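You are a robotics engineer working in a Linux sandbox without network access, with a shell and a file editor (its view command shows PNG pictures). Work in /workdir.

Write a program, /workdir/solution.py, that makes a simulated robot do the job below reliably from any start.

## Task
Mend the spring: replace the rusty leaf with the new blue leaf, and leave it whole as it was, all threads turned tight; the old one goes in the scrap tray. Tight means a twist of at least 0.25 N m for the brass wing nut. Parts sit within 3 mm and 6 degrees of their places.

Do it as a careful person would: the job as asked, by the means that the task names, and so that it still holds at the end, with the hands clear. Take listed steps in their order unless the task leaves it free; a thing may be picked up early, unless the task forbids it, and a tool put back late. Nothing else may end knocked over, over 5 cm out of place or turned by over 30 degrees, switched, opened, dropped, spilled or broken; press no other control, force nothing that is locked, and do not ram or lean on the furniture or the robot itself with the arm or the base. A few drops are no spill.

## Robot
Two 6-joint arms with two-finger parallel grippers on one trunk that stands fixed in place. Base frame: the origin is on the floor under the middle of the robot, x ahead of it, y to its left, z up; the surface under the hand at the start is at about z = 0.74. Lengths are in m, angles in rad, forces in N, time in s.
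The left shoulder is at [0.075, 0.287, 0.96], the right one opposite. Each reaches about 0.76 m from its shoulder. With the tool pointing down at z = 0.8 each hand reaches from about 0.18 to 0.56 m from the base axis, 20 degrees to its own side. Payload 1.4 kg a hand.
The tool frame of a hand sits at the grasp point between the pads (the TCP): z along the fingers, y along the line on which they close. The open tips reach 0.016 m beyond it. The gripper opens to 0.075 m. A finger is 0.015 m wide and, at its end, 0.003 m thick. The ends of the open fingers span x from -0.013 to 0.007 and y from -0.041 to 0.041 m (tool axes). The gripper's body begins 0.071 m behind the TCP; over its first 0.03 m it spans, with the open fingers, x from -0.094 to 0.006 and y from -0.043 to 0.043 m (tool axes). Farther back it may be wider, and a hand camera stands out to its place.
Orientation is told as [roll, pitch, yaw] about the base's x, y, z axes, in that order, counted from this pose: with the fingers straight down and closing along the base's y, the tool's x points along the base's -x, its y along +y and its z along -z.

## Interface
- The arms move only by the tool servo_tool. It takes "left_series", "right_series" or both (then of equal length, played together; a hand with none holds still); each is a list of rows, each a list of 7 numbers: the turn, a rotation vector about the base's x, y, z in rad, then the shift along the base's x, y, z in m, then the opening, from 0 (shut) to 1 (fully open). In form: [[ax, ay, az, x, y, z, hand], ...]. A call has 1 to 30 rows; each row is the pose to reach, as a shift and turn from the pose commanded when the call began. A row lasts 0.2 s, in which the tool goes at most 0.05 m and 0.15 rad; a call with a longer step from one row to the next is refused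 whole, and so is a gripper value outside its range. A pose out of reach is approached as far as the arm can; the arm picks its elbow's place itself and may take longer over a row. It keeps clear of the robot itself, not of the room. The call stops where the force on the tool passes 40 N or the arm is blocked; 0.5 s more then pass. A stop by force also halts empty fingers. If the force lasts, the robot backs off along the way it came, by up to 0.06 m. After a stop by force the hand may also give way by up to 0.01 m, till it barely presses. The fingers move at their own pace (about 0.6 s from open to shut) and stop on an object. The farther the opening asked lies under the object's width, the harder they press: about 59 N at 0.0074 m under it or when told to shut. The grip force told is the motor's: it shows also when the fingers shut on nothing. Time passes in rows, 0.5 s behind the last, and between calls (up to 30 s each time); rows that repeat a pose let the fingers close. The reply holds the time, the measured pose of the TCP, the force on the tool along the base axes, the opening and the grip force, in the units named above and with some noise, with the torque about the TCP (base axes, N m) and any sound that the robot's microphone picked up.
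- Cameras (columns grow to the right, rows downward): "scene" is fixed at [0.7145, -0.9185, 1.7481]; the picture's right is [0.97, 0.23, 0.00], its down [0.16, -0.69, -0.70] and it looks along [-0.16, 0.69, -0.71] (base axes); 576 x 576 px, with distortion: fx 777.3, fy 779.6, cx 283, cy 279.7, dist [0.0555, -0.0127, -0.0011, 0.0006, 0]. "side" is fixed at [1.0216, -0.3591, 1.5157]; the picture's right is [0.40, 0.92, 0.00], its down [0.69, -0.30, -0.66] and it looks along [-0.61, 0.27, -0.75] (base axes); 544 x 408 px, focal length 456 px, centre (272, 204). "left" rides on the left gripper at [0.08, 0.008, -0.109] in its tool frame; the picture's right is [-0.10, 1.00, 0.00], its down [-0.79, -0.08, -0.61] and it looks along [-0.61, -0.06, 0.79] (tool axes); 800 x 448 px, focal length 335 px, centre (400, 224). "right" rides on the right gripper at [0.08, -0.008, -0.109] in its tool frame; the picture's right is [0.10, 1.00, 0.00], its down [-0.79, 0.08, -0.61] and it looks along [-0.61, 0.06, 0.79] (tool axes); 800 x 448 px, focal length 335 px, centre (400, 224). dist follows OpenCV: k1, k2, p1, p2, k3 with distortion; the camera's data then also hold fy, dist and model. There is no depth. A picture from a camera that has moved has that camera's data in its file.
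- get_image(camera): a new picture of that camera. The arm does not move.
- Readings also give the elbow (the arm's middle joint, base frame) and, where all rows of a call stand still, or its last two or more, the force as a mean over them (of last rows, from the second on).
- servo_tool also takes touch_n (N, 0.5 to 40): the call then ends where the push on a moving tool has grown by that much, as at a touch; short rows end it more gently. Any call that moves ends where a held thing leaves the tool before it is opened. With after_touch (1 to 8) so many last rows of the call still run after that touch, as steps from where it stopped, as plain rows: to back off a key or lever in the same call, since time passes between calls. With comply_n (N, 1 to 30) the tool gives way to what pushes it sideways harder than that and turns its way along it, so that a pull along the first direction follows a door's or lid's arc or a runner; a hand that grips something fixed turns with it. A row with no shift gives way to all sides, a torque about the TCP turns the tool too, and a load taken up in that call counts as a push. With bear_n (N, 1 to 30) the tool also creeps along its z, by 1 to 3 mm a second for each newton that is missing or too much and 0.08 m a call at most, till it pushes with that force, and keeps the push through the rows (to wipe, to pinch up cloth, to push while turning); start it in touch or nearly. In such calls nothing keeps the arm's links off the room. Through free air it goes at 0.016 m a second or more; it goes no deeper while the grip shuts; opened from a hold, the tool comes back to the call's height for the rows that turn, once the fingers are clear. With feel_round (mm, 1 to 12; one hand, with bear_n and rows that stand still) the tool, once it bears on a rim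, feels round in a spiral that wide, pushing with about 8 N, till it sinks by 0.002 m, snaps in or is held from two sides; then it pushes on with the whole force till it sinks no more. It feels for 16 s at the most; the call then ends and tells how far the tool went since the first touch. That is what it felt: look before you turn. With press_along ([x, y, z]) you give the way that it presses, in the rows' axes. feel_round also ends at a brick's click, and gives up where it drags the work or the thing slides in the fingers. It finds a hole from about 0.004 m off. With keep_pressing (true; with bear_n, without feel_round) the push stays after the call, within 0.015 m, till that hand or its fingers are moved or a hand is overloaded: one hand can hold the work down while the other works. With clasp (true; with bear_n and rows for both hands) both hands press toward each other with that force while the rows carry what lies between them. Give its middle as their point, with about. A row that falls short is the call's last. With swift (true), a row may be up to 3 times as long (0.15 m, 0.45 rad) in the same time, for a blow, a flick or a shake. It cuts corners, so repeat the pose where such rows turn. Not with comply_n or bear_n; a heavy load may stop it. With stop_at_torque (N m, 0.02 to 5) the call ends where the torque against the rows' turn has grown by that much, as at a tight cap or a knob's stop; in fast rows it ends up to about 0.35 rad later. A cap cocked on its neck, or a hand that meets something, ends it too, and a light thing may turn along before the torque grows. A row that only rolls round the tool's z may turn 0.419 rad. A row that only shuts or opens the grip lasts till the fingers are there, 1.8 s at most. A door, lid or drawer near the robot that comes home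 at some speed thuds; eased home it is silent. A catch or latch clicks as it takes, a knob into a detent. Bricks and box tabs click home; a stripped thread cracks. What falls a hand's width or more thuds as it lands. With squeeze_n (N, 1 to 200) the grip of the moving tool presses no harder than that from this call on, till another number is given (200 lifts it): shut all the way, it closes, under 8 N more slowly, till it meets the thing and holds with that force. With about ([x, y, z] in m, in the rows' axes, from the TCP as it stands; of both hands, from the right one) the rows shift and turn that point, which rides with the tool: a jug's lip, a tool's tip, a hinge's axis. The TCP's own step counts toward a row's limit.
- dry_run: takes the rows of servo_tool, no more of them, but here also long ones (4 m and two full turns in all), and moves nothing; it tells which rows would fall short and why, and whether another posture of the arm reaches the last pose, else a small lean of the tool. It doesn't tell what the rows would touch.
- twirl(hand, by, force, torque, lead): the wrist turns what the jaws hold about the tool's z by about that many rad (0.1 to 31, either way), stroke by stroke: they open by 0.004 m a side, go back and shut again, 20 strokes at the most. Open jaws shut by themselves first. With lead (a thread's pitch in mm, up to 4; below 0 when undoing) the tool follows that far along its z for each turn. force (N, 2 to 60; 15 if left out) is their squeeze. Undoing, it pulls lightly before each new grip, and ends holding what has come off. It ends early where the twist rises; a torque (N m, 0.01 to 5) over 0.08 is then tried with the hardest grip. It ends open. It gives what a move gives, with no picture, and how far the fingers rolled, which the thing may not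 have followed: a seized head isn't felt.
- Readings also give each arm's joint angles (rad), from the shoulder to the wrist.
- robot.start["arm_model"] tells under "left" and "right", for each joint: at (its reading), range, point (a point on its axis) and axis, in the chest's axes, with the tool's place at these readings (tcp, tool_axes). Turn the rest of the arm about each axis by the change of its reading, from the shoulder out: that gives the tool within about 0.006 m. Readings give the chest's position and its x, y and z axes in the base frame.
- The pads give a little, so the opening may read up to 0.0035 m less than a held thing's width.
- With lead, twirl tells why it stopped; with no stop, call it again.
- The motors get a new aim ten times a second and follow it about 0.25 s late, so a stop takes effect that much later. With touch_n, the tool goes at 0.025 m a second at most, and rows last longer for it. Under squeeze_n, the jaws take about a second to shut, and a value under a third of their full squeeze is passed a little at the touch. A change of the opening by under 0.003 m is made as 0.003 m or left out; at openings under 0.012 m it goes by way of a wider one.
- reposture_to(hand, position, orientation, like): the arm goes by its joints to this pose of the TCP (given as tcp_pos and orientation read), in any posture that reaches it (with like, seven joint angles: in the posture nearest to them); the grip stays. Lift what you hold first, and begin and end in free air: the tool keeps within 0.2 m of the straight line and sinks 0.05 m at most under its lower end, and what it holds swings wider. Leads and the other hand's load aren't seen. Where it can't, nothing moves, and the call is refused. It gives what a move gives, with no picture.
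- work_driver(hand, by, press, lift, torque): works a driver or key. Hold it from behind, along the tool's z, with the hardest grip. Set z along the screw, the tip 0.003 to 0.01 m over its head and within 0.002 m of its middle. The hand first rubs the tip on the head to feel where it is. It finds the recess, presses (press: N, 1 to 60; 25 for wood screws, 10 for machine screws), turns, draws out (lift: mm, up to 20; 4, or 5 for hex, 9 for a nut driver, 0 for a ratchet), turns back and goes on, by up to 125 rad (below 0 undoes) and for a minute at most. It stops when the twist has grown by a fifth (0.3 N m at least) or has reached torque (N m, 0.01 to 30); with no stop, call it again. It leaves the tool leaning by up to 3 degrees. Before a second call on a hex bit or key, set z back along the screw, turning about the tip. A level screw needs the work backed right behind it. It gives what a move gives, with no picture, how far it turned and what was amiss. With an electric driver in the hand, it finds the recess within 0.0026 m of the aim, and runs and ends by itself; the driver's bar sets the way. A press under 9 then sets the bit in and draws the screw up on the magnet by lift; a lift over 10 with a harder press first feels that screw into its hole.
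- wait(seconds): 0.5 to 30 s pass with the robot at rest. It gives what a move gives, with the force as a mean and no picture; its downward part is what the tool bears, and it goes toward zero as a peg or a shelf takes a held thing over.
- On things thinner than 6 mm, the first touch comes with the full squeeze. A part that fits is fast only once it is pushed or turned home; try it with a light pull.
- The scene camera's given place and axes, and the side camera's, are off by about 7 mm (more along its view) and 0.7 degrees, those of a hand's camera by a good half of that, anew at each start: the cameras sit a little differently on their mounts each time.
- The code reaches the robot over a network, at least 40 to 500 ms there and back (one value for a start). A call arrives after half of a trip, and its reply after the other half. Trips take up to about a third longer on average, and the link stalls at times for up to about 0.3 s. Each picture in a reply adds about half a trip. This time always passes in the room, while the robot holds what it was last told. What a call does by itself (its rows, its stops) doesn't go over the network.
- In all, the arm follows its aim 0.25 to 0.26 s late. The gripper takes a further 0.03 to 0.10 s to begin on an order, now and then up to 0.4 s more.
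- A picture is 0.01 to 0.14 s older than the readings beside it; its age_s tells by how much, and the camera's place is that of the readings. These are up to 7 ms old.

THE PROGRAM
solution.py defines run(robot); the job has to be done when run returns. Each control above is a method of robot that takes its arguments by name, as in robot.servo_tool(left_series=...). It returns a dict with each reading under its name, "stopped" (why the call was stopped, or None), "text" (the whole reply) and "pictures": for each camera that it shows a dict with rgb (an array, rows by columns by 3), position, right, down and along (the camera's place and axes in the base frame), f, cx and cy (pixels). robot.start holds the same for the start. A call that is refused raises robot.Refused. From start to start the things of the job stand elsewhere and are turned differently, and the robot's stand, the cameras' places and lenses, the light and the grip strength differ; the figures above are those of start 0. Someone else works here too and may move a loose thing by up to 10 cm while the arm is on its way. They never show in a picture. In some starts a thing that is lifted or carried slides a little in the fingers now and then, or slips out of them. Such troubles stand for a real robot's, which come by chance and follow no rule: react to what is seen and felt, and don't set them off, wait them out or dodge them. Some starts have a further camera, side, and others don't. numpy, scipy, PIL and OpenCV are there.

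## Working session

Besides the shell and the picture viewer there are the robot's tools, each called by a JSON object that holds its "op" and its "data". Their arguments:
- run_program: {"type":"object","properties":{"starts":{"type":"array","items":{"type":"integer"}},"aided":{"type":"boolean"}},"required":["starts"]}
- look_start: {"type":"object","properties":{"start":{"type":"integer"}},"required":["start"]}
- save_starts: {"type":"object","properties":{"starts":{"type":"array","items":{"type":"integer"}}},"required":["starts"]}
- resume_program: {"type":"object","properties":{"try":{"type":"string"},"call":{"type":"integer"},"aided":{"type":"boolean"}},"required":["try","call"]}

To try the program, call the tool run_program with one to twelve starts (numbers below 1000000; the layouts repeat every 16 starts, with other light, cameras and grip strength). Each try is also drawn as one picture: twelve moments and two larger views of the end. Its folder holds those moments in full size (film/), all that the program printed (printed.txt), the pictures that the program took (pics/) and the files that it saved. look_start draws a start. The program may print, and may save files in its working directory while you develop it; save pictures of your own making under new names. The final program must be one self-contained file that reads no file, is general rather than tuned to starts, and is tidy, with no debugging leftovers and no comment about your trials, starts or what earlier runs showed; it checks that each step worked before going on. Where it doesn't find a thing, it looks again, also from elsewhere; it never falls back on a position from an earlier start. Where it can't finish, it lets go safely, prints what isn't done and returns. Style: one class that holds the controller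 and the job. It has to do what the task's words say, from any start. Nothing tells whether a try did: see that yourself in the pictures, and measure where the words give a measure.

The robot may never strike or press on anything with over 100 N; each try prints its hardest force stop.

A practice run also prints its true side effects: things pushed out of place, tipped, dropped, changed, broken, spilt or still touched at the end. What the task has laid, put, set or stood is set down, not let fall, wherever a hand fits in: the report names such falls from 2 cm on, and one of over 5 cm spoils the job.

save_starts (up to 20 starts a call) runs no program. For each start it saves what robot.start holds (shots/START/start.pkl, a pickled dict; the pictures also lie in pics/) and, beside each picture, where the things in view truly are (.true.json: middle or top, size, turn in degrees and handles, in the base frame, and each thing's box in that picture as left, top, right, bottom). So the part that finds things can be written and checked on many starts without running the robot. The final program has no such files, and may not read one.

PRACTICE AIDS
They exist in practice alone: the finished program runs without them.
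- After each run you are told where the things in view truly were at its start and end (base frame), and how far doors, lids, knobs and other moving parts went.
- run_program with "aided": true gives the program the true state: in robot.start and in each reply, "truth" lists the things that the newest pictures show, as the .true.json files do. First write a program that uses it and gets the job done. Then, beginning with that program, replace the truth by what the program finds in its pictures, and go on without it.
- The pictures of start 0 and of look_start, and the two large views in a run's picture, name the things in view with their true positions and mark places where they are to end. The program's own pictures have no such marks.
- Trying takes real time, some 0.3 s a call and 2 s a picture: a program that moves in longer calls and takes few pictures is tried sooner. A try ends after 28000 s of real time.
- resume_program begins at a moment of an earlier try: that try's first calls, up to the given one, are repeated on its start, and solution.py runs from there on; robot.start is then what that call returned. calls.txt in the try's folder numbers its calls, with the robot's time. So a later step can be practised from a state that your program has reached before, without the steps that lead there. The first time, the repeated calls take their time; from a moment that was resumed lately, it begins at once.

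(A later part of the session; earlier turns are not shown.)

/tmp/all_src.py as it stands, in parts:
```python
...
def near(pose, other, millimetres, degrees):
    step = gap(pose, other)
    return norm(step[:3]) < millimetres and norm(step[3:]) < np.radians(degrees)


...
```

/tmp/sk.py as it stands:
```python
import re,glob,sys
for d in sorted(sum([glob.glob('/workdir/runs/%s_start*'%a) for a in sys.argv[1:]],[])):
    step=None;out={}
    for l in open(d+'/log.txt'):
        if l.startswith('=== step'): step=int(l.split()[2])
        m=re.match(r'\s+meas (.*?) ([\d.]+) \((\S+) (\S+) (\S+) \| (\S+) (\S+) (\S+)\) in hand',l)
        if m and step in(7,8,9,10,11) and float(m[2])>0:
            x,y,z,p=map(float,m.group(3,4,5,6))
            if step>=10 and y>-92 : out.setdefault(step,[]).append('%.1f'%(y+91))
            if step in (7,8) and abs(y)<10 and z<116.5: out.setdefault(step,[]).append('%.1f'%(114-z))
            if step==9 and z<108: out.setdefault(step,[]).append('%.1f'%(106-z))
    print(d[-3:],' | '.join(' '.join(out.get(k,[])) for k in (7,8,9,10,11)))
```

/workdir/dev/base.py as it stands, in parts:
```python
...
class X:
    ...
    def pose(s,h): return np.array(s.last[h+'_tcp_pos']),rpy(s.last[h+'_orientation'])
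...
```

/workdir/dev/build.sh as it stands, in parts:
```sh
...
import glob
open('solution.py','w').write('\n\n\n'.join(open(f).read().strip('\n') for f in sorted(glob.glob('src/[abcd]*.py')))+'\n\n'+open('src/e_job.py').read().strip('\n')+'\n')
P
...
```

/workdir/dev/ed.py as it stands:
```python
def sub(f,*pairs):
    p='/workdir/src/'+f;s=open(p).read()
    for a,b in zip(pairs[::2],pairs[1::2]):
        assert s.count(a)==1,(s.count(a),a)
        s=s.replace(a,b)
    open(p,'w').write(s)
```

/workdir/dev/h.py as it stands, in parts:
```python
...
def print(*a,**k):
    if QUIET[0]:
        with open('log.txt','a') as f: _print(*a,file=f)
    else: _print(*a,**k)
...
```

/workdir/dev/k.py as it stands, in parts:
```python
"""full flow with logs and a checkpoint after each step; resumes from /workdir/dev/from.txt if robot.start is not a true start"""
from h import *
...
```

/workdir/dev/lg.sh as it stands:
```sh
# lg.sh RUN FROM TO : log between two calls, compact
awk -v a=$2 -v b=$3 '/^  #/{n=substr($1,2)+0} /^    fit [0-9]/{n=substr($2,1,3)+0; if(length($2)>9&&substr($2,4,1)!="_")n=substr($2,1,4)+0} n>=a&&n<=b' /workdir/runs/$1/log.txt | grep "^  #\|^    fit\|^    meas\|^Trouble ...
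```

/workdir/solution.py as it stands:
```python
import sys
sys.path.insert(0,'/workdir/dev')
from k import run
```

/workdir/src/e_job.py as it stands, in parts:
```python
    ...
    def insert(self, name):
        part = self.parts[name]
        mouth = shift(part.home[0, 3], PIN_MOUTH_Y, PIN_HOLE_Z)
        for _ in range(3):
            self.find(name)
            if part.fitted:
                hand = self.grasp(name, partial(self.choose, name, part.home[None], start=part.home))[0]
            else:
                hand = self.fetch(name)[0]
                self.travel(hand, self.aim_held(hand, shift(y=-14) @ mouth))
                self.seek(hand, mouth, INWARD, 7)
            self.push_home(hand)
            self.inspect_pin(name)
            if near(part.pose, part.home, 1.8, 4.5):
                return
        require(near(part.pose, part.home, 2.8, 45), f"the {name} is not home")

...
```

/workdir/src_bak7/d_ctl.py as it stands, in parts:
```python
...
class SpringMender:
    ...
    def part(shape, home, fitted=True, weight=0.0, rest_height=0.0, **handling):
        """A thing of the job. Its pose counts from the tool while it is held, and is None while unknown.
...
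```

```bash
cd /workdir; python3 /tmp/sk.py 069; sh dev/lg.sh 069_start1106 500 582 150 | grep -v "^fit" | cut -c1-110 | head -100
```

```text
104 8.7 | 6.7 | 0.7 3.6 | 8.9 | 7.9
105 7.7 | -0.8 6.8 | 0.1 3.6 | 7.8 | 9.0
106 11.7 | 7.1 | 1.0 2.4 | 10.0 | 8.5
107 6.3 | 7.4 | 2.3 4.6 | 8.3 | 7.8
108 10.7 | 7.7 | 1.0 3.1 | 8.3 | 8.5
109 7.4 | 6.7 | 1.1 4.7 | 9.4 | 9.4
110 6.6 | -1.6 7.7 | 0.8 3.5 | 9.4 | 7.8
114 6.9 | 6.8 | 1.6 2.4 | 9.5 | 8.9
115 1.6 7.1 | 7.3 | 1.3 4.5 | 8.9 | 8.3
117 8.1 | -1.4 6.6 | -1.7 4.1 | 8.3 | 9.6
118 -0.9 -0.2 6.2 | 6.3 | 0.9 -0.2 3.4 | 8.2 | 9.7
119 5.4 | 7.3 | 1.2 3.2 | 8.4 | 6.3 6.5 7.6
#500 open right 0 -> 12.9 f 58
#501 r -> (292 -54 54) off [-1.1 -2.8 -8.1] F [-0 -0 -2] w 12.9 
#502 r -> (108 -106 97) off [-2.7 -0.1 1.6] F [-1 -0 3] w 12.9 
#503 r -> (108 -97 97) off [-1.1 0.2 -1.9] F [ 0 -4 -1] w 12.9 
meas right pin 0.63 (104.1 -95.6 83.3 | -1.5 -0.1 0.4) in hand (4.6 -0.3 8.9 | 143.7 0.0 -89.9)
#505 r -> (108 -93 94) off [-2.0 -2.4 -1.2] F [-0 3 -0] w 12.9 
#506 r -> (108 -93 94) off [0.5 -2.4 -1.3] F [-0 2 0] w 12.9 
#507 r -> (108 -93 94) off [-0.3 -2.1 -1.3] F [-0 2 -1] w 12.9 
#508 r -> (108 -93 94) off [0.1 -2.1 -1.7] F [ 0 2 -0] w 12.9 
#509 r -> (108 -93 94) off [-0.3 -2.1 -1.8] F [ 0 -3 -2] w 12.9 
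#510 r -> (108 -93 94) off [-0.2 -1.8 -1.6] F [-1 1 -1] w 12.9 
#511 r -> (108 -93 94) off [-0.2 -1.9 -1.4] F [-1 -2 -2] w 12.9 
#512 r -> (108 -93 94) off [0.0 -1.8 -1.3] F [ 0 -1 -1] w 12.9 
#513 r -> (108 -93 94) off [0.4 -2.0 -1.4] F [-1 -5 -1] w 12.9 
#514 r -> (108 -94 94) off [-0.3 -1.9 -1.3] F [ 0 2 -1] w 12.9 
#515 r -> (107 -94 94) off [-0.3 -1.9 -1.2] F [ 0 1 -2] w 12.9 
#516 r -> (108 -94 95) off [0.5 -1.9 -2.5] F [ 1 1 -2] w 12.9 
#517 r -> (108 -94 94) off [-0.7 -1.9 -1.1] F [-0 -1 -2] w 12.9 
#518 r -> (107 -94 95) off [-0.3 -1.7 -1.9] F [ 1 1 -2] w 12.9 
#519 r -> (109 -94 95) off [0.1 -1.6 -1.9] F [-1 -1 -3] w 12.9 
#520 r -> (107 -94 93) off [-0.9 -1.9 -0.6] F [0 0 2] w 12.9 
#521 r -> (107 -94 96) off [0.9 -2.0 -2.4] F [-0 -1 -2] w 12.9 
#522 r -> (110 -94 94) off [-0.6 -1.8 -1.2] F [-1 1 -0] w 12.9 
#523 r -> (106 -94 94) off [1.0 -1.8 -0.9] F [-0 1 -1] w 12.9 
#524 r -> (107 -95 93) off [-0.4 -0.2 -0.4] F [-0 2 -1] w 12.9 
meas right pin 0.57 (108.5 -94.1 81.5 | -0.8 0.2 -0.2) in hand (4.6 -0.3 8.9 | 143.5 -0.1 -89.9)
#526 r -> (108 -100 95) off [0.4 -1.2 -3.0] F [ 1 4 -2] w 12.9 
#527 r -> (108 -100 95) off [0.6 0.2 -1.2] F [-1 2 -2] w 12.9 
meas right pin 0.64 (108.1 -96.0 82.6 | -0.2 0.3 -0.2) in hand (3.4 0.2 10.8 | 143.6 -0.1 -89.5)
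#529 r -> (108 -96 95) off [-0.5 -0.7 -1.5] F [ 0 -4 0] w 12.9 
#530 r -> (108 -95 95) off [0.7 0.2 0.7] F [ 1 -3 -1] w 12.9 
#531 r -> (108 -93 95) off [-0.7 -0.6 0.4] F [-1 -2 0] w 12.9 
#532 r -> (108 -93 95) off [0.8 -0.2 -0.1] F [-0 -4 0] w 12.9 
#533 r -> (108 -91 95) off [-0.9 -1.2 0.1] F [ 0 -3 1] w 12.9 
#534 r -> (108 -91 95) off [1.1 -0.2 -0.1] F [-1 -3 0] w 12.9 
#535 r -> (108 -90 95) off [-0.1 -0.1 -1.1] F [-0 -5 -0] w 12.9 
#536 r -> (108 -88 95) off [-0.3 -0.4 0.3] F [ 0 -4 -0] w 12.9 
#537 r -> (108 -87 95) off [0.4 0.8 -0.7] F [-1 -3 -0] w 12.9 
#538 r -> (108 -86 94) off [-0.0 -0.0 0.0] F [-0 -4 -0] w 12.9 
meas right pin 0.72 (109.1 -82.5 83.3 | -2.3 -0.2 0.5) in hand (3.5 -0.3 10.8 | 141.3 -0.1 -90.1)
#540 r -> (108 -79 95) off [0.6 -0.1 -0.2] F [ 1 -5 -1] w 12.9 
#541 r -> (108 -72 95) off [-0.3 0.4 -0.2] F [ 1 -4 -1] w 12.9 
#542 r -> (108 -65 95) off [0.3 -1.1 0.4] F [ 0 -5 -0] w 12.9 
#543 r -> (108 -59 95) off [0.7 0.6 -0.0] F [ 1 -4 0] w 12.9 
#544 r -> (108 -57 95) off [-0.5 0.5 0.5] F [ 1 -6 -1] w 12.9 
#545 r -> (108 -53 95) off [0.7 1.4 0.5] F [-0 -4 -1] w 12.9 
#546 r -> (108 -49 95) off [-0.4 -0.4 1.4] F [-0 -5 0] w 12.9 
#547 r -> (108 -46 95) off [0.7 0.8 0.4] F [-0 -2 1] w 12.9 
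#548 r -> (108 -45 95) off [1.4 0.2 2.3] F [-0 -9 -1] w 12.9 
#549 r -> (108 -45 93) off [0.1 0.1 2.7] F [1 2 1] w 12.9 
#550 r -> (108 -45 96) off [-0.4 -0.7 -0.3] F [-0 2 -0] w 12.9 
#551 open right 31 -> 30.9 f 0
#552 r -> (108 -46 131) off [0.6 1.2 -1.6] F [ 1 2 -3] w 30.9 
#553 r -> (309 -469 262) off [-2.6 1.2 0.7] F [2 2 0] w 30.9 
#554 l -> (63 -30 145) off [0.3 -1.4 -1.6] F [-3 -1 -0] w 59.9 
meas right pin 0.79 (109.9 -41.8 83.3 | 1.3 -3.0 0.3) 
#556 l -> (-211 44 261) off [-1.1 0.1 0.1] F [ 2 -0 0] w 59.9 
#557 r -> (109 -44 119) off [-0.9 3.2 2.7] F [-0 -0 2] w 30.9 
#558 r -> (109 -44 119) off [0.7 -0.4 -0.8] F [0 3 0] w 30.9 
meas right pin 0.93 (108.3 -40.8 82.8 | 2.8 0.1 0.1) 
#560 r -> (108 -44 94) off [-0.6 1.5 -0.4] F [-0 1 1] w 30.9 
#561 open right 0 -> 12.8 f 58
#562 r -> (108 -42 96) off [-0.4 1.6 2.3] F [ 0 -10 -1] w 12.8 
#563 r -> (108 -42 94) off [0.9 1.4 2.3] F [-0 2 -0] w 12.7 
#564 r -> (109 -41 96) off [0.4 -0.4 -0.4] F [-0 3 -1] w 12.7 
#565 open right 31 -> 30.7 f 0
#566 r -> (109 -42 130) off [0.0 -0.6 -2.1] F [-0 -0 -2] w 30.7 
#567 r -> (309 -468 261) off [-2.2 -0.3 0.6] F [2 1 2] w 30.7 
#568 l -> (63 -30 145) off [0.4 0.7 0.9] F [-0 1 1] w 59.9 
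meas right pin 0.74 (109.9 -41.5 83.6 | 1.7 -2.1 0.5) 
#570 l -> (-212 44 261) off [0.6 0.3 0.2] F [2 1 1] w 59.9 
#571 r -> (109 -44 119) off [0.9 3.3 0.3] F [-0 1 2] w 30.7 
meas right pin 0.89 (108.0 -40.0 82.7 | 1.3 -0.0 0.1) 
#573 r -> (108 -43 94) off [0.5 -1.3 0.4] F [-0 -0 2] w 30.7 
#574 open right 0 -> 12.8 f 58
#575 r -> (108 -44 97) off [1.7 2.2 1.4] F [-1 -9 -1] w 12.8 
#576 r -> (108 -44 95) off [0.6 2.0 1.5] F [-0 5 0] w 12.8 
#577 r -> (109 -43 96) off [0.3 -0.6 -0.7] F [-0 -1 -0] w 12.8 
#578 open right 31 -> 30.8 f 0
#579 r -> (109 -42 132) off [-0.6 -0.3 -2.6] F [-1 0 -1] w 30.8 
#580 r -> (308 -469 261) off [-1.4 0.9 1.6] F [2 3 0] w 30.8 
#581 l -> (63 -30 145) off [1.0 1.5 2.7] F [-0 -0 2] w 59.9 
meas right pin 0.70 (109.4 -41.4 83.3 | 2.1 7.1 1.0) 
=== step 12 put the rusty leaf in the tray
=== step 13 move the hands clear
```

```bash
cd /workdir; cat > /tmp/e.py <<'E'
import sys; sys.path.insert(0,'/workdir/dev')
from ed import sub
sub('e_job.py','''            if near(part.pose, part.home, 1.8, 4.5):
''','''            if near(part.pose, part.home, 2.8, 4.5) and abs(part.pose[1, 3] - PIN_HOME_Y) < 1.6:
''')
E
python3 /tmp/e.py; echo "0.2 3 leaf nut" > dev/drop.txt; python3 -c "
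import sys; sys.path.insert(0,'dev'); import k; print('ok')"
```

```text
ok
```

{"op": "run_program", "data": {"starts": [1200,1201,1202,1203,1204,1205,1206,1207,1208,1209,1210,1211]}}

```text
start 1200: the program ran to its end; ended at 1422 s after 599 calls; force stops 0; side effects: none; picture: runs/070_start1200/film.png
truly, at the start (base frame, m): long black leaf middle [0.47, 0.046, 0.804], turned -45.0 degrees; blue leaf middle [0.281, 0.096, 0.749], turned -51.0 degrees; short black leaf middle [0.47, 0.046, 0.826], turned -45.0 degrees; red clip pin middle [0.389, 0.118, 0.824], turned -45.0 degrees; red clip pin middle [0.542, -0.035, 0.824], turned -45.0 degrees; brass wing nut middle [0.47, 0.046, 0.844], turned -45.0 degrees; rusty leaf middle [0.47, 0.046, 0.815], turned -45.0 degrees; scrap top [0.566, -0.24, 0.744], turned -45.0 degrees
truly, at the end (base frame, m): long black leaf middle [0.47, 0.046, 0.804], turned -45.0 degrees; blue leaf middle [0.47, 0.046, 0.815], turned -45.0 degrees; short black leaf middle [0.47, 0.045, 0.826], turned -45.0 degrees; red clip pin middle [0.39, 0.117, 0.824], turned -45.0 degrees; red clip pin middle [0.542, -0.035, 0.824], turned -45.0 degrees; brass wing nut middle [0.47, 0.046, 0.844], turned 27.0 degrees; rusty leaf middle [0.56, -0.237, 0.753], turned -41.0 degrees; scrap top [0.566, -0.24, 0.744], turned -45.0 degrees; scrap tray middle [0.566, -0.24, 0.752], turned -45.0 degrees; leaflet middle [0.69, 0.267, 0.873], turned -39.0 degrees
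0:#13 1:#13 2:#31 3:#49 [#158 DROP nut at [  2.  -4. 103.]] [#159 dropped] 4:#197 [#202 DROP short leaf at [  0.   0. 108.]] [#203 dropped] 5:#225 [#231 DROP rusty leaf at [ -0.   2. 112.]] [#232 dropped] 6:#287 7:#321 8:#350 9:#508 10:#554 11:#598 12:#598 13:#599 t=1421 real=1463

start 1201: the program ran to its end; ended at 1516 s after 619 calls; force stops 0; side effects: none; picture: runs/070_start1201/film.png
truly, at the start (base frame, m): long black leaf middle [0.435, 0.223, 0.804], turned -45.0 degrees; blue leaf middle [0.24, 0.177, 0.749], turned -36.0 degrees; short black leaf middle [0.435, 0.223, 0.826], turned -45.0 degrees; red clip pin middle [0.354, 0.294, 0.824], turned -45.0 degrees; red clip pin middle [0.507, 0.142, 0.824], turned -45.0 degrees; brass wing nut middle [0.435, 0.223, 0.844], turned -45.0 degrees; rusty leaf middle [0.435, 0.223, 0.815], turned -45.0 degrees; scrap top [0.53, -0.064, 0.744], turned -45.0 degrees; scrap tray middle [0.53, -0.064, 0.752], turned -45.0 degrees; leaflet middle [0.594, 0.416, 0.873], turned -63.0 degrees
truly, at the end (base frame, m): long black leaf middle [0.435, 0.223, 0.804], turned -45.0 degrees; blue leaf middle [0.435, 0.224, 0.815], turned -45.0 degrees; short black leaf middle [0.435, 0.223, 0.826], turned -45.0 degrees; red clip pin middle [0.353, 0.294, 0.824], turned -45.0 degrees; red clip pin middle [0.506, 0.142, 0.824], turned -44.0 degrees; brass wing nut middle [0.435, 0.223, 0.844], turned 47.0 degrees; rusty leaf middle [0.527, -0.061, 0.753], turned -45.0 degrees; scrap top [0.53, -0.064, 0.744], turned -45.0 degrees; leaflet middle [0.594, 0.416, 0.873], turned -63.0 degrees
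0:#13 1:#28 2:#46 3:#62 [#157 DROP nut at [ -0.  -2. 100.]] [#158 dropped] 4:#192 5:#209 [#214 DROP rusty leaf at [-0. -0. 91.]] [#215 dropped] [#247 stopped in row 4 (left hand): the held thing left the tool; the commanded pose is now the ] [#280 DROP rusty leaf at [ -2.  -2. 104.]] [#281 dropped] 6:#307 7:#336 8:#377 9:#535 10:#574 11:#618 12:#618 13:#619 t=1516 real=1499

start 1202: the program ran to its end; ended at 1300 s after 583 calls; force stops 0; side effects: none; picture: runs/070_start1202/film.png
truly, at the start (base frame, m): long black leaf middle [0.399, 0.188, 0.804], turned -45.0 degrees; blue leaf middle [0.267, 0.146, 0.749], turned -37.0 degrees; short black leaf middle [0.399, 0.188, 0.826], turned -45.0 degrees; red clip pin middle [0.318, 0.259, 0.824], turned -45.0 degrees; red clip pin middle [0.471, 0.107, 0.824], turned -45.0 degrees; brass wing nut middle [0.399, 0.188, 0.844], turned -45.0 degrees; rusty leaf middle [0.399, 0.188, 0.815], turned -45.0 degrees; scrap top [0.495, -0.099, 0.744], turned -45.0 degrees; leaflet middle [0.5, 0.343, 0.873], turned -56.0 degrees; scrap tray middle [0.495, -0.099, 0.752], turned -45.0 degrees
truly, at the end (base frame, m): long black leaf middle [0.399, 0.188, 0.804], turned -45.0 degrees; blue leaf middle [0.4, 0.187, 0.815], turned -45.0 degrees; short black leaf middle [0.399, 0.188, 0.826], turned -45.0 degrees; red clip pin middle [0.318, 0.26, 0.824], turned -45.0 degrees; red clip pin middle [0.471, 0.107, 0.824], turned -45.0 degrees; brass wing nut middle [0.399, 0.188, 0.844], turned -140.0 degrees; rusty leaf middle [0.491, -0.097, 0.753], turned -45.0 degrees; scrap top [0.495, -0.099, 0.744], turned -45.0 degrees; leaflet middle [0.5, 0.343, 0.873], turned -56.0 degrees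; scrap tray middle [0.495, -0.099, 0.752], turned -45.0 degrees
0:#13 1:#31 2:#47 3:#64 [#138 DROP nut at [ -1.  -3. 100.]] [#139 dropped] [#172 DROP nut at [ -1.  -2. 102.]] [#173 dropped] [#187 DROP nut at [ -1.  -3. 108.]] [#188 dropped] 4:#213 5:#232 6:#252 7:#314 8:#342 9:#496 10:#533 11:#582 12:#582 13:#583 t=1300 real=1416

start 1203: the program ran to its end; ended at 1176 s after 550 calls; force stops 0; side effects: none; picture: runs/070_start1203/film.png
truly, at the start (base frame, m): long black leaf middle [0.47, 0.258, 0.804], turned -45.0 degrees; blue leaf middle [0.209, 0.439, 0.749], turned -51.0 degrees; short black leaf middle [0.47, 0.258, 0.826], turned -45.0 degrees; red clip pin middle [0.389, 0.33, 0.824], turned -45.0 degrees; red clip pin middle [0.542, 0.177, 0.824], turned -45.0 degrees; brass wing nut middle [0.47, 0.258, 0.844], turned -45.0 degrees; rusty leaf middle [0.47, 0.258, 0.815], turned -45.0 degrees; scrap top [0.566, -0.028, 0.744], turned -45.0 degrees; scrap tray middle [0.566, -0.028, 0.752], turned -45.0 degrees; leaflet middle [0.561, 0.487, 0.873], turned -66.0 degrees
truly, at the end (base frame, m): long black leaf middle [0.47, 0.258, 0.804], turned -45.0 degrees; blue leaf middle [0.47, 0.259, 0.815], turned -45.0 degrees; short black leaf middle [0.47, 0.259, 0.826], turned -45.0 degrees; red clip pin middle [0.39, 0.33, 0.824], turned -45.0 degrees; red clip pin middle [0.541, 0.176, 0.824], turned -45.0 degrees; brass wing nut middle [0.47, 0.258, 0.844], turned 52.0 degrees; rusty leaf middle [0.562, -0.025, 0.753], turned -48.0 degrees; scrap top [0.566, -0.028, 0.744], turned -45.0 degrees; leaflet middle [0.561, 0.487, 0.873], turned -66.0 degrees
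0:#13 1:#13 2:#29 3:#45 [#131 DROP nut at [ -0.  -2. 101.]] [#132 dropped] 4:#179 [#184 DROP short leaf at [ -0.  -1. 110.]] [#185 dropped] 5:#211 [#225 DROP rusty leaf at [ 266. -136.   47.]] [#226 dropped] 6:#235 7:#287 8:#316 9:#465 10:#503 11:#549 12:#549 13:#550 t=1176 real=1295

start 1204: the program ran to its end; ended at 1418 s after 364 calls; force stops 0; side effects: none; picture: runs/070_start1204/film.png
truly, at the start (base frame, m): long black leaf middle [0.435, 0.223, 0.804], turned -45.0 degrees; blue leaf middle [0.305, 0.289, 0.749], turned -139.0 degrees; short black leaf middle [0.435, 0.223, 0.826], turned -45.0 degrees; red clip pin middle [0.354, 0.294, 0.824], turned -45.0 degrees; red clip pin middle [0.507, 0.142, 0.824], turned -45.0 degrees; brass wing nut middle [0.435, 0.223, 0.844], turned -45.0 degrees; rusty leaf middle [0.435, 0.223, 0.815], turned -45.0 degrees; scrap top [0.53, -0.064, 0.744], turned -45.0 degrees; scrap tray middle [0.53, -0.064, 0.752], turned -45.0 degrees; leaflet middle [0.662, 0.426, 0.873], turned -35.0 degrees
truly, at the end (base frame, m): long black leaf middle [0.435, 0.223, 0.804], turned -45.0 degrees; blue leaf middle [0.44, 0.347, 0.787], turned -100.0 degrees; short black leaf middle [0.359, 0.166, 0.746], turned -45.0 degrees; red clip pin middle [0.249, 0.222, 0.747], turned 180.0 degrees; red clip pin middle [0.548, 0.228, 0.747], turned -135.0 degrees; brass wing nut middle [0.494, 0.3, 0.752], turned -30.0 degrees; rusty leaf middle [0.524, -0.055, 0.753], turned -45.0 degrees; scrap top [0.53, -0.064, 0.744], turned -45.0 degrees; leaflet middle [0.672, 0.434, 0.873], turned -38.0 degrees
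0:#13 1:#28 2:#44 3:#60 [#153 DROP nut at [ -1.  -4. 101.]] [#154 dropped] 4:#189 5:#207 [#220 DROP rusty leaf at [ 262. -137.   31.]] [#221 dropped] 6:#230 [#241 DROP blue leaf at [-121.   64.  137.]] [#242 dropped] [#248 no hand can get at the blue leaf] [#260 the blue leaf is not well between the fingers] [#271 the blue leaf is not where it was] [#277 the blue leaf is not where it was] [#290 the blue leaf is not where it was] [#311 the blue leaf is not well between the fingers] [#331 the blue leaf doesn't stay in its place] [#338 no hand can get at the blue leaf] [#344 no hand can get at the blue leaf] [#350 no hand can get at the blue leaf] [#361 the blue leaf is not where it was] t=1418 real=2112

start 1205: the program ran to its end; ended at 1374 s after 429 calls; force stops 1, the hardest at 40 N; side effects: none; picture: runs/070_start1205/film.png
truly, at the start (base frame, m): long black leaf middle [0.399, 0.117, 0.804], turned -45.0 degrees; blue leaf middle [0.277, 0.191, 0.749], turned 37.0 degrees; short black leaf middle [0.399, 0.117, 0.826], turned -45.0 degrees; red clip pin middle [0.318, 0.189, 0.824], turned -45.0 degrees; red clip pin middle [0.471, 0.036, 0.824], turned -45.0 degrees; brass wing nut middle [0.399, 0.117, 0.844], turned -45.0 degrees; rusty leaf middle [0.399, 0.117, 0.815], turned -45.0 degrees; scrap top [0.426, -0.066, 0.744], turned 144.0 degrees; scrap tray middle [0.426, -0.066, 0.752], turned 144.0 degrees; leaflet middle [0.524, 0.386, 0.873], turned -43.0 degrees
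truly, at the end (base frame, m): long black leaf middle [0.4, 0.117, 0.804], turned -45.0 degrees; blue leaf middle [0.399, 0.117, 0.815], turned 135.0 degrees; short black leaf middle [0.28, 0.18, 0.749], turned 3.0 degrees; red clip pin middle [0.238, 0.041, 0.747], turned -180.0 degrees; red clip pin middle [0.444, -0.186, 0.747], turned -120.0 degrees; brass wing nut middle [0.284, 0.081, 0.752], turned -47.0 degrees; rusty leaf middle [0.422, -0.064, 0.753], turned -40.0 degrees; scrap top [0.426, -0.066, 0.744], turned 144.0 degrees; leaflet middle [0.524, 0.386, 0.873], turned -43.0 degrees; scrap tray middle [0.426, -0.066, 0.752], turned 144.0 degrees
0:#13 1:#28 2:#43 3:#61 4:#188 5:#206 6:#226 7:#254 [#262 DROP short leaf at [ 27.  -2. 137.]] [#263 dropped] [#280 DROP short leaf at [ -6. -41. 126.]] [#281 dropped] [#300 DROP short leaf at [-67. -62.  19.]] [#301 dropped] [#329 no hand can get at the short leaf] [#341 the short leaf is not where it was] [#358 the short leaf is not well between the fingers] [#371 the short leaf is not where it was] [#389 the short leaf is not well between the fingers] [#405 the short leaf is not where it was] [#414 no hand can get at the short leaf] [#423 row 1 steps farther than a row can; nothing moved] [#426 row 1 steps farther than a row can; nothing moved] t=1374 real=1713

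start 1206: the program ran to its end; ended at 1592 s after 659 calls; force stops 0; side effects: none; picture: runs/070_start1206/film.png
truly, at the start (base frame, m): long black leaf middle [0.47, 0.046, 0.804], turned -45.0 degrees; blue leaf middle [0.255, 0.145, 0.749], turned -39.0 degrees; short black leaf middle [0.47, 0.046, 0.826], turned -45.0 degrees; red clip pin middle [0.389, 0.118, 0.824], turned -45.0 degrees; red clip pin middle [0.542, -0.035, 0.824], turned -45.0 degrees; brass wing nut middle [0.47, 0.046, 0.844], turned -45.0 degrees; rusty leaf middle [0.47, 0.046, 0.815], turned -45.0 degrees; scrap top [0.566, -0.24, 0.744], turned -45.0 degrees; scrap tray middle [0.566, -0.24, 0.752], turned -45.0 degrees
truly, at the end (base frame, m): long black leaf middle [0.47, 0.046, 0.804], turned -45.0 degrees; blue leaf middle [0.47, 0.046, 0.815], turned -45.0 degrees; short black leaf middle [0.469, 0.046, 0.826], turned -45.0 degrees; red clip pin middle [0.389, 0.118, 0.824], turned -45.0 degrees; red clip pin middle [0.542, -0.035, 0.824], turned -45.0 degrees; brass wing nut middle [0.47, 0.046, 0.844], turned 31.0 degrees; rusty leaf middle [0.571, -0.243, 0.753], turned 135.0 degrees; scrap top [0.566, -0.24, 0.744], turned -45.0 degrees; scrap tray middle [0.566, -0.24, 0.752], turned -45.0 degrees
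0:#13 1:#27 2:#44 3:#62 [#199 DROP nut at [-213.   99.   55.]] [#200 dropped] 4:#206 5:#225 [#251 DROP rusty leaf at [ -14. -136.  136.]] [#252 dropped] [#267 DROP rusty leaf at [  20. -137.  145.]] [#268 dropped] 6:#296 7:#329 8:#375 9:#549 10:#615 11:#658 12:#658 13:#659 t=1592 real=1639

start 1207: the program ran to its end; ended at 1762 s after 712 calls; force stops 0; side effects: none; picture: runs/070_start1207/film.png
truly, at the start (base frame, m): long black leaf middle [0.435, 0.152, 0.804], turned -45.0 degrees; blue leaf middle [0.343, 0.187, 0.749], turned -132.0 degrees; short black leaf middle [0.435, 0.152, 0.826], turned -45.0 degrees; red clip pin middle [0.354, 0.224, 0.824], turned -45.0 degrees; red clip pin middle [0.507, 0.071, 0.824], turned -45.0 degrees; brass wing nut middle [0.435, 0.152, 0.844], turned -45.0 degrees; rusty leaf middle [0.435, 0.152, 0.815], turned -45.0 degrees; scrap top [0.53, -0.134, 0.744], turned -45.0 degrees; scrap tray middle [0.53, -0.134, 0.752], turned -45.0 degrees; leaflet middle [0.613, 0.339, 0.873], turned -46.0 degrees
truly, at the end (base frame, m): long black leaf middle [0.435, 0.152, 0.804], turned -45.0 degrees; blue leaf middle [0.436, 0.152, 0.815], turned -45.0 degrees; short black leaf middle [0.435, 0.153, 0.826], turned 135.0 degrees; red clip pin middle [0.354, 0.224, 0.824], turned -44.0 degrees; red clip pin middle [0.506, 0.071, 0.824], turned -46.0 degrees; brass wing nut middle [0.435, 0.152, 0.844], turned 44.0 degrees; rusty leaf middle [0.526, -0.131, 0.753], turned -45.0 degrees; scrap top [0.53, -0.134, 0.744], turned -45.0 degrees; leaflet middle [0.613, 0.341, 0.873], turned -47.0 degrees; scrap tray middle [0.53, -0.134, 0.752], turned -45.0 degrees
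0:#13 1:#27 2:#43 3:#61 4:#189 5:#209 [#215 DROP rusty leaf at [ -5.  -2. 118.]] [#216 dropped] [#229 the rusty leaf is not where it was] 6:#275 7:#306 [#313 DROP short leaf at [-32.  92.  23.]] [#314 dropped] [#332 DROP short leaf at [ -1. -12. 119.]] [#333 dropped] [#359 turn short leaf] 8:#417 [#419 the nut is not where it was] [#431 the nut is not where it was] 9:#596 10:#633 11:#711 12:#711 13:#712 t=1762 real=1980

start 1208: the program ran to its end; ended at 1307 s after 577 calls; force stops 0; side effects: none; picture: runs/070_start1208/film.png
truly, at the start (base frame, m): long black leaf middle [0.399, 0.188, 0.804], turned -45.0 degrees; blue leaf middle [0.348, 0.264, 0.749], turned -133.0 degrees; short black leaf middle [0.399, 0.188, 0.826], turned -45.0 degrees; red clip pin middle [0.318, 0.259, 0.824], turned -45.0 degrees; red clip pin middle [0.471, 0.107, 0.824], turned -45.0 degrees; brass wing nut middle [0.399, 0.188, 0.844], turned -45.0 degrees; rusty leaf middle [0.399, 0.188, 0.815], turned -45.0 degrees; scrap top [0.495, -0.099, 0.744], turned -45.0 degrees; scrap tray middle [0.495, -0.099, 0.752], turned -45.0 degrees; leaflet middle [0.651, 0.403, 0.873], turned -46.0 degrees
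truly, at the end (base frame, m): long black leaf middle [0.399, 0.188, 0.804], turned -45.0 degrees; blue leaf middle [0.399, 0.188, 0.815], turned -45.0 degrees; short black leaf middle [0.399, 0.189, 0.826], turned -45.0 degrees; red clip pin middle [0.317, 0.259, 0.824], turned -45.0 degrees; red clip pin middle [0.471, 0.107, 0.824], turned -45.0 degrees; brass wing nut middle [0.399, 0.188, 0.844], turned 33.0 degrees; rusty leaf middle [0.494, -0.094, 0.753], turned -45.0 degrees; scrap top [0.495, -0.099, 0.744], turned -45.0 degrees; leaflet middle [0.651, 0.403, 0.873], turned -46.0 degrees; scrap tray middle [0.495, -0.099, 0.752], turned -45.0 degrees
0:#13 1:#28 2:#45 3:#61 [#131 DROP nut at [-0. -3. 99.]] [#132 dropped] 4:#188 [#193 DROP short leaf at [  1.   1. 111.]] [#194 dropped] [#206 DROP short leaf at [ -3.  -1. 122.]] [#207 dropped] 5:#230 6:#250 [#259 stopped in row 3 (left hand): the held thing left the tool; the commanded pose is now the ] 7:#315 8:#343 9:#490 10:#534 11:#576 12:#576 13:#577 t=1307 real=1516

start 1209: the program ran to its end; ended at 1477 s after 645 calls; force stops 0; side effects: none; picture: runs/070_start1209/film.png
truly, at the start (base frame, m): long black leaf middle [0.47, 0.117, 0.804], turned -45.0 degrees; blue leaf middle [0.263, 0.12, 0.749], turned -48.0 degrees; short black leaf middle [0.47, 0.117, 0.826], turned -45.0 degrees; red clip pin middle [0.389, 0.188, 0.824], turned -45.0 degrees; red clip pin middle [0.542, 0.036, 0.824], turned -45.0 degrees; brass wing nut middle [0.47, 0.117, 0.844], turned -45.0 degrees; rusty leaf middle [0.47, 0.117, 0.815], turned -45.0 degrees; scrap top [0.566, -0.17, 0.744], turned -45.0 degrees; leaflet middle [0.581, 0.308, 0.873], turned -25.0 degrees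; scrap tray middle [0.566, -0.17, 0.752], turned -45.0 degrees
truly, at the end (base frame, m): long black leaf middle [0.47, 0.117, 0.804], turned -45.0 degrees; blue leaf middle [0.47, 0.117, 0.815], turned -45.0 degrees; short black leaf middle [0.471, 0.116, 0.826], turned -45.0 degrees; red clip pin middle [0.389, 0.188, 0.824], turned -44.0 degrees; red clip pin middle [0.542, 0.036, 0.824], turned -45.0 degrees; brass wing nut middle [0.47, 0.117, 0.844], turned 42.0 degrees; rusty leaf middle [0.567, -0.167, 0.753], turned 139.0 degrees; scrap top [0.566, -0.17, 0.744], turned -45.0 degrees; leaflet middle [0.608, 0.343, 0.873], turned -35.0 degrees; scrap tray middle [0.566, -0.17, 0.752], turned -45.0 degrees
0:#13 1:#13 2:#28 3:#45 [#122 DROP nut at [ -0.  -3. 100.]] [#123 dropped] 4:#179 [#186 DROP short leaf at [-234.   30.  169.]] [#187 dropped] 5:#194 [#200 DROP rusty leaf at [ -0.  -0. 101.]] [#201 dropped] 6:#250 7:#297 [#319 turn short leaf] 8:#377 9:#539 10:#603 11:#644 12:#644 13:#645 t=1477 real=1567

start 1210: the program ran to its end; ended at 2357 s after 876 calls; force stops 0; side effects: none; picture: runs/070_start1210/film.png
truly, at the start (base frame, m): long black leaf middle [0.47, 0.046, 0.804], turned -45.0 degrees; blue leaf middle [0.259, 0.111, 0.749], turned -38.0 degrees; short black leaf middle [0.47, 0.046, 0.826], turned -45.0 degrees; red clip pin middle [0.389, 0.118, 0.824], turned -45.0 degrees; red clip pin middle [0.542, -0.035, 0.824], turned -45.0 degrees; brass wing nut middle [0.47, 0.046, 0.844], turned -45.0 degrees; rusty leaf middle [0.47, 0.046, 0.815], turned -45.0 degrees; scrap top [0.566, -0.24, 0.744], turned -45.0 degrees; scrap tray middle [0.566, -0.24, 0.752], turned -45.0 degrees; leaflet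 middle [0.594, 0.259, 0.873], turned -45.0 degrees
truly, at the end (base frame, m): long black leaf middle [0.47, 0.046, 0.804], turned -45.0 degrees; blue leaf middle [0.469, 0.046, 0.815], turned -45.0 degrees; short black leaf middle [0.469, 0.046, 0.826], turned -45.0 degrees; red clip pin middle [0.389, 0.117, 0.824], turned -44.0 degrees; red clip pin middle [0.455, -0.079, 0.747], turned -60.0 degrees; brass wing nut middle [0.47, 0.046, 0.844], turned 27.0 degrees; rusty leaf middle [0.447, -0.114, 0.762], turned -44.0 degrees; scrap top [0.566, -0.24, 0.744], turned -45.0 degrees; leaflet middle [0.594, 0.259, 0.873], turned -45.0 degrees; scrap tray middle [0.566, -0.24, 0.752], turned -45.0 degrees
0:#13 [#21 something is in the right hand's way] 1:#38 2:#54 3:#69 [#213 DROP nut at [ -1.  -1. 102.]] [#214 dropped] 4:#240 [#246 the fingers have caught the leaf below too] [#259 DROP short leaf at [  0.  -0. 111.]] [#260 dropped] 5:#288 [#324 DROP rusty leaf at [ 100. -132.   67.]] [#325 dropped] 6:#333 7:#365 8:#402 [#404 no hand can get at the nut] 9:#590 [#590 no hand can get at the left pin] 10:#658 [#658 no hand can get at the right pin] [#665 no hand can get at the right pin] [#686 no hand can get at the right pin] [#707 no hand can get at the right pin] [#728 no hand can get at the right pin] [#749 no hand can get at the right pin] [#770 no hand can get at the right pin] [#791 no hand can get at the right pin] [#812 no hand can get at the right pin] [#833 no hand can get at the right pin] [#854 no hand can get at the right pin] [#875 no hand can get at the right pin] t=2357 real=2299

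start 1211: the program ran to its end; ended at 1407 s after 649 calls; force stops 0; side effects: none; picture: runs/070_start1211/film.png
truly, at the start (base frame, m): long black leaf middle [0.4, 0.258, 0.804], turned -45.0 degrees; blue leaf middle [0.169, 0.404, 0.749], turned -62.0 degrees; short black leaf middle [0.4, 0.258, 0.826], turned -45.0 degrees; red clip pin middle [0.318, 0.33, 0.824], turned -45.0 degrees; red clip pin middle [0.471, 0.177, 0.824], turned -45.0 degrees; brass wing nut middle [0.4, 0.258, 0.844], turned -45.0 degrees; rusty leaf middle [0.4, 0.258, 0.815], turned -45.0 degrees; scrap top [0.422, 0.081, 0.744], turned -43.0 degrees; leaflet middle [0.491, 0.47, 0.873], turned -65.0 degrees; scrap tray middle [0.422, 0.081, 0.752], turned -43.0 degrees
truly, at the end (base frame, m): long black leaf middle [0.4, 0.258, 0.804], turned -45.0 degrees; blue leaf middle [0.4, 0.258, 0.815], turned -45.0 degrees; short black leaf middle [0.4, 0.258, 0.826], turned -45.0 degrees; red clip pin middle [0.318, 0.33, 0.824], turned -45.0 degrees; red clip pin middle [0.471, 0.177, 0.824], turned -45.0 degrees; brass wing nut middle [0.4, 0.258, 0.844], turned 53.0 degrees; rusty leaf middle [0.424, 0.078, 0.753], turned -43.0 degrees; scrap top [0.422, 0.081, 0.744], turned -42.0 degrees; leaflet middle [0.491, 0.47, 0.873], turned -65.0 degrees; scrap tray middle [0.422, 0.081, 0.752], turned -42.0 degrees
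0:#13 1:#31 2:#48 3:#63 [#153 DROP nut at [ -1.  -3. 101.]] [#154 dropped] 4:#188 [#194 DROP short leaf at [  1.   0. 101.]] [#195 dropped] 5:#218 [#223 DROP rusty leaf at [-0. -1. 94.]] [#224 dropped] 6:#248 7:#340 8:#425 9:#573 10:#612 11:#648 12:#648 13:#649 t=1407 real=1488
```

```bash
cd /workdir; cat dev/drop.txt; wc -l src/*; cat dev/build.sh; cat dev/use.sh; cat dev/lg.sh
```

```text
0.2 3 leaf nut
   270 src/a_geo.py
   286 src/b_vis.py
   168 src/c_kin.py
   708 src/d_ctl.py
   517 src/e_job.py
  1949 total
cd /workdir; python3 - <<'P'
import glob
open('solution.py','w').write('\n\n\n'.join(open(f).read().strip('\n') for f in sorted(glob.glob('src/[abcd]*.py')))+'\n\n'+open('src/e_job.py').read().strip('\n')+'\n')
P
python3 -c "import solution" && wc -l solution.py; awk 'length>120{print FILENAME": "FNR": "length}' solution.py
printf "import sys\nsys.path.insert(0,'/workdir/dev')\nfrom $1 import run\n" > /workdir/solution.py
# lg.sh RUN FROM TO : log between two calls, compact
awk -v a=$2 -v b=$3 '/^  #/{n=substr($1,2)+0} /^    fit [0-9]/{n=substr($2,1,3)+0; if(length($2)>9&&substr($2,4,1)!="_")n=substr($2,1,4)+0} n>=a&&n<=b' /workdir/runs/$1/log.txt | grep "^  #\|^    fit\|^    meas\|^Trouble\|^===\|^  plan" | sed 's/^ *//;s/_left//;s/  */ /g;s/score /s/;s/agree /a/;s/ [0-9.]*s$//;s/ t[0-9]* / /;s/ M \[[^]]*\]//;s/\([0-9]\)\.\([] ]\)/\1\2/g;s/ | [-0-9. ]*\] F/] F/' | cut -c1-${4:-130}
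```

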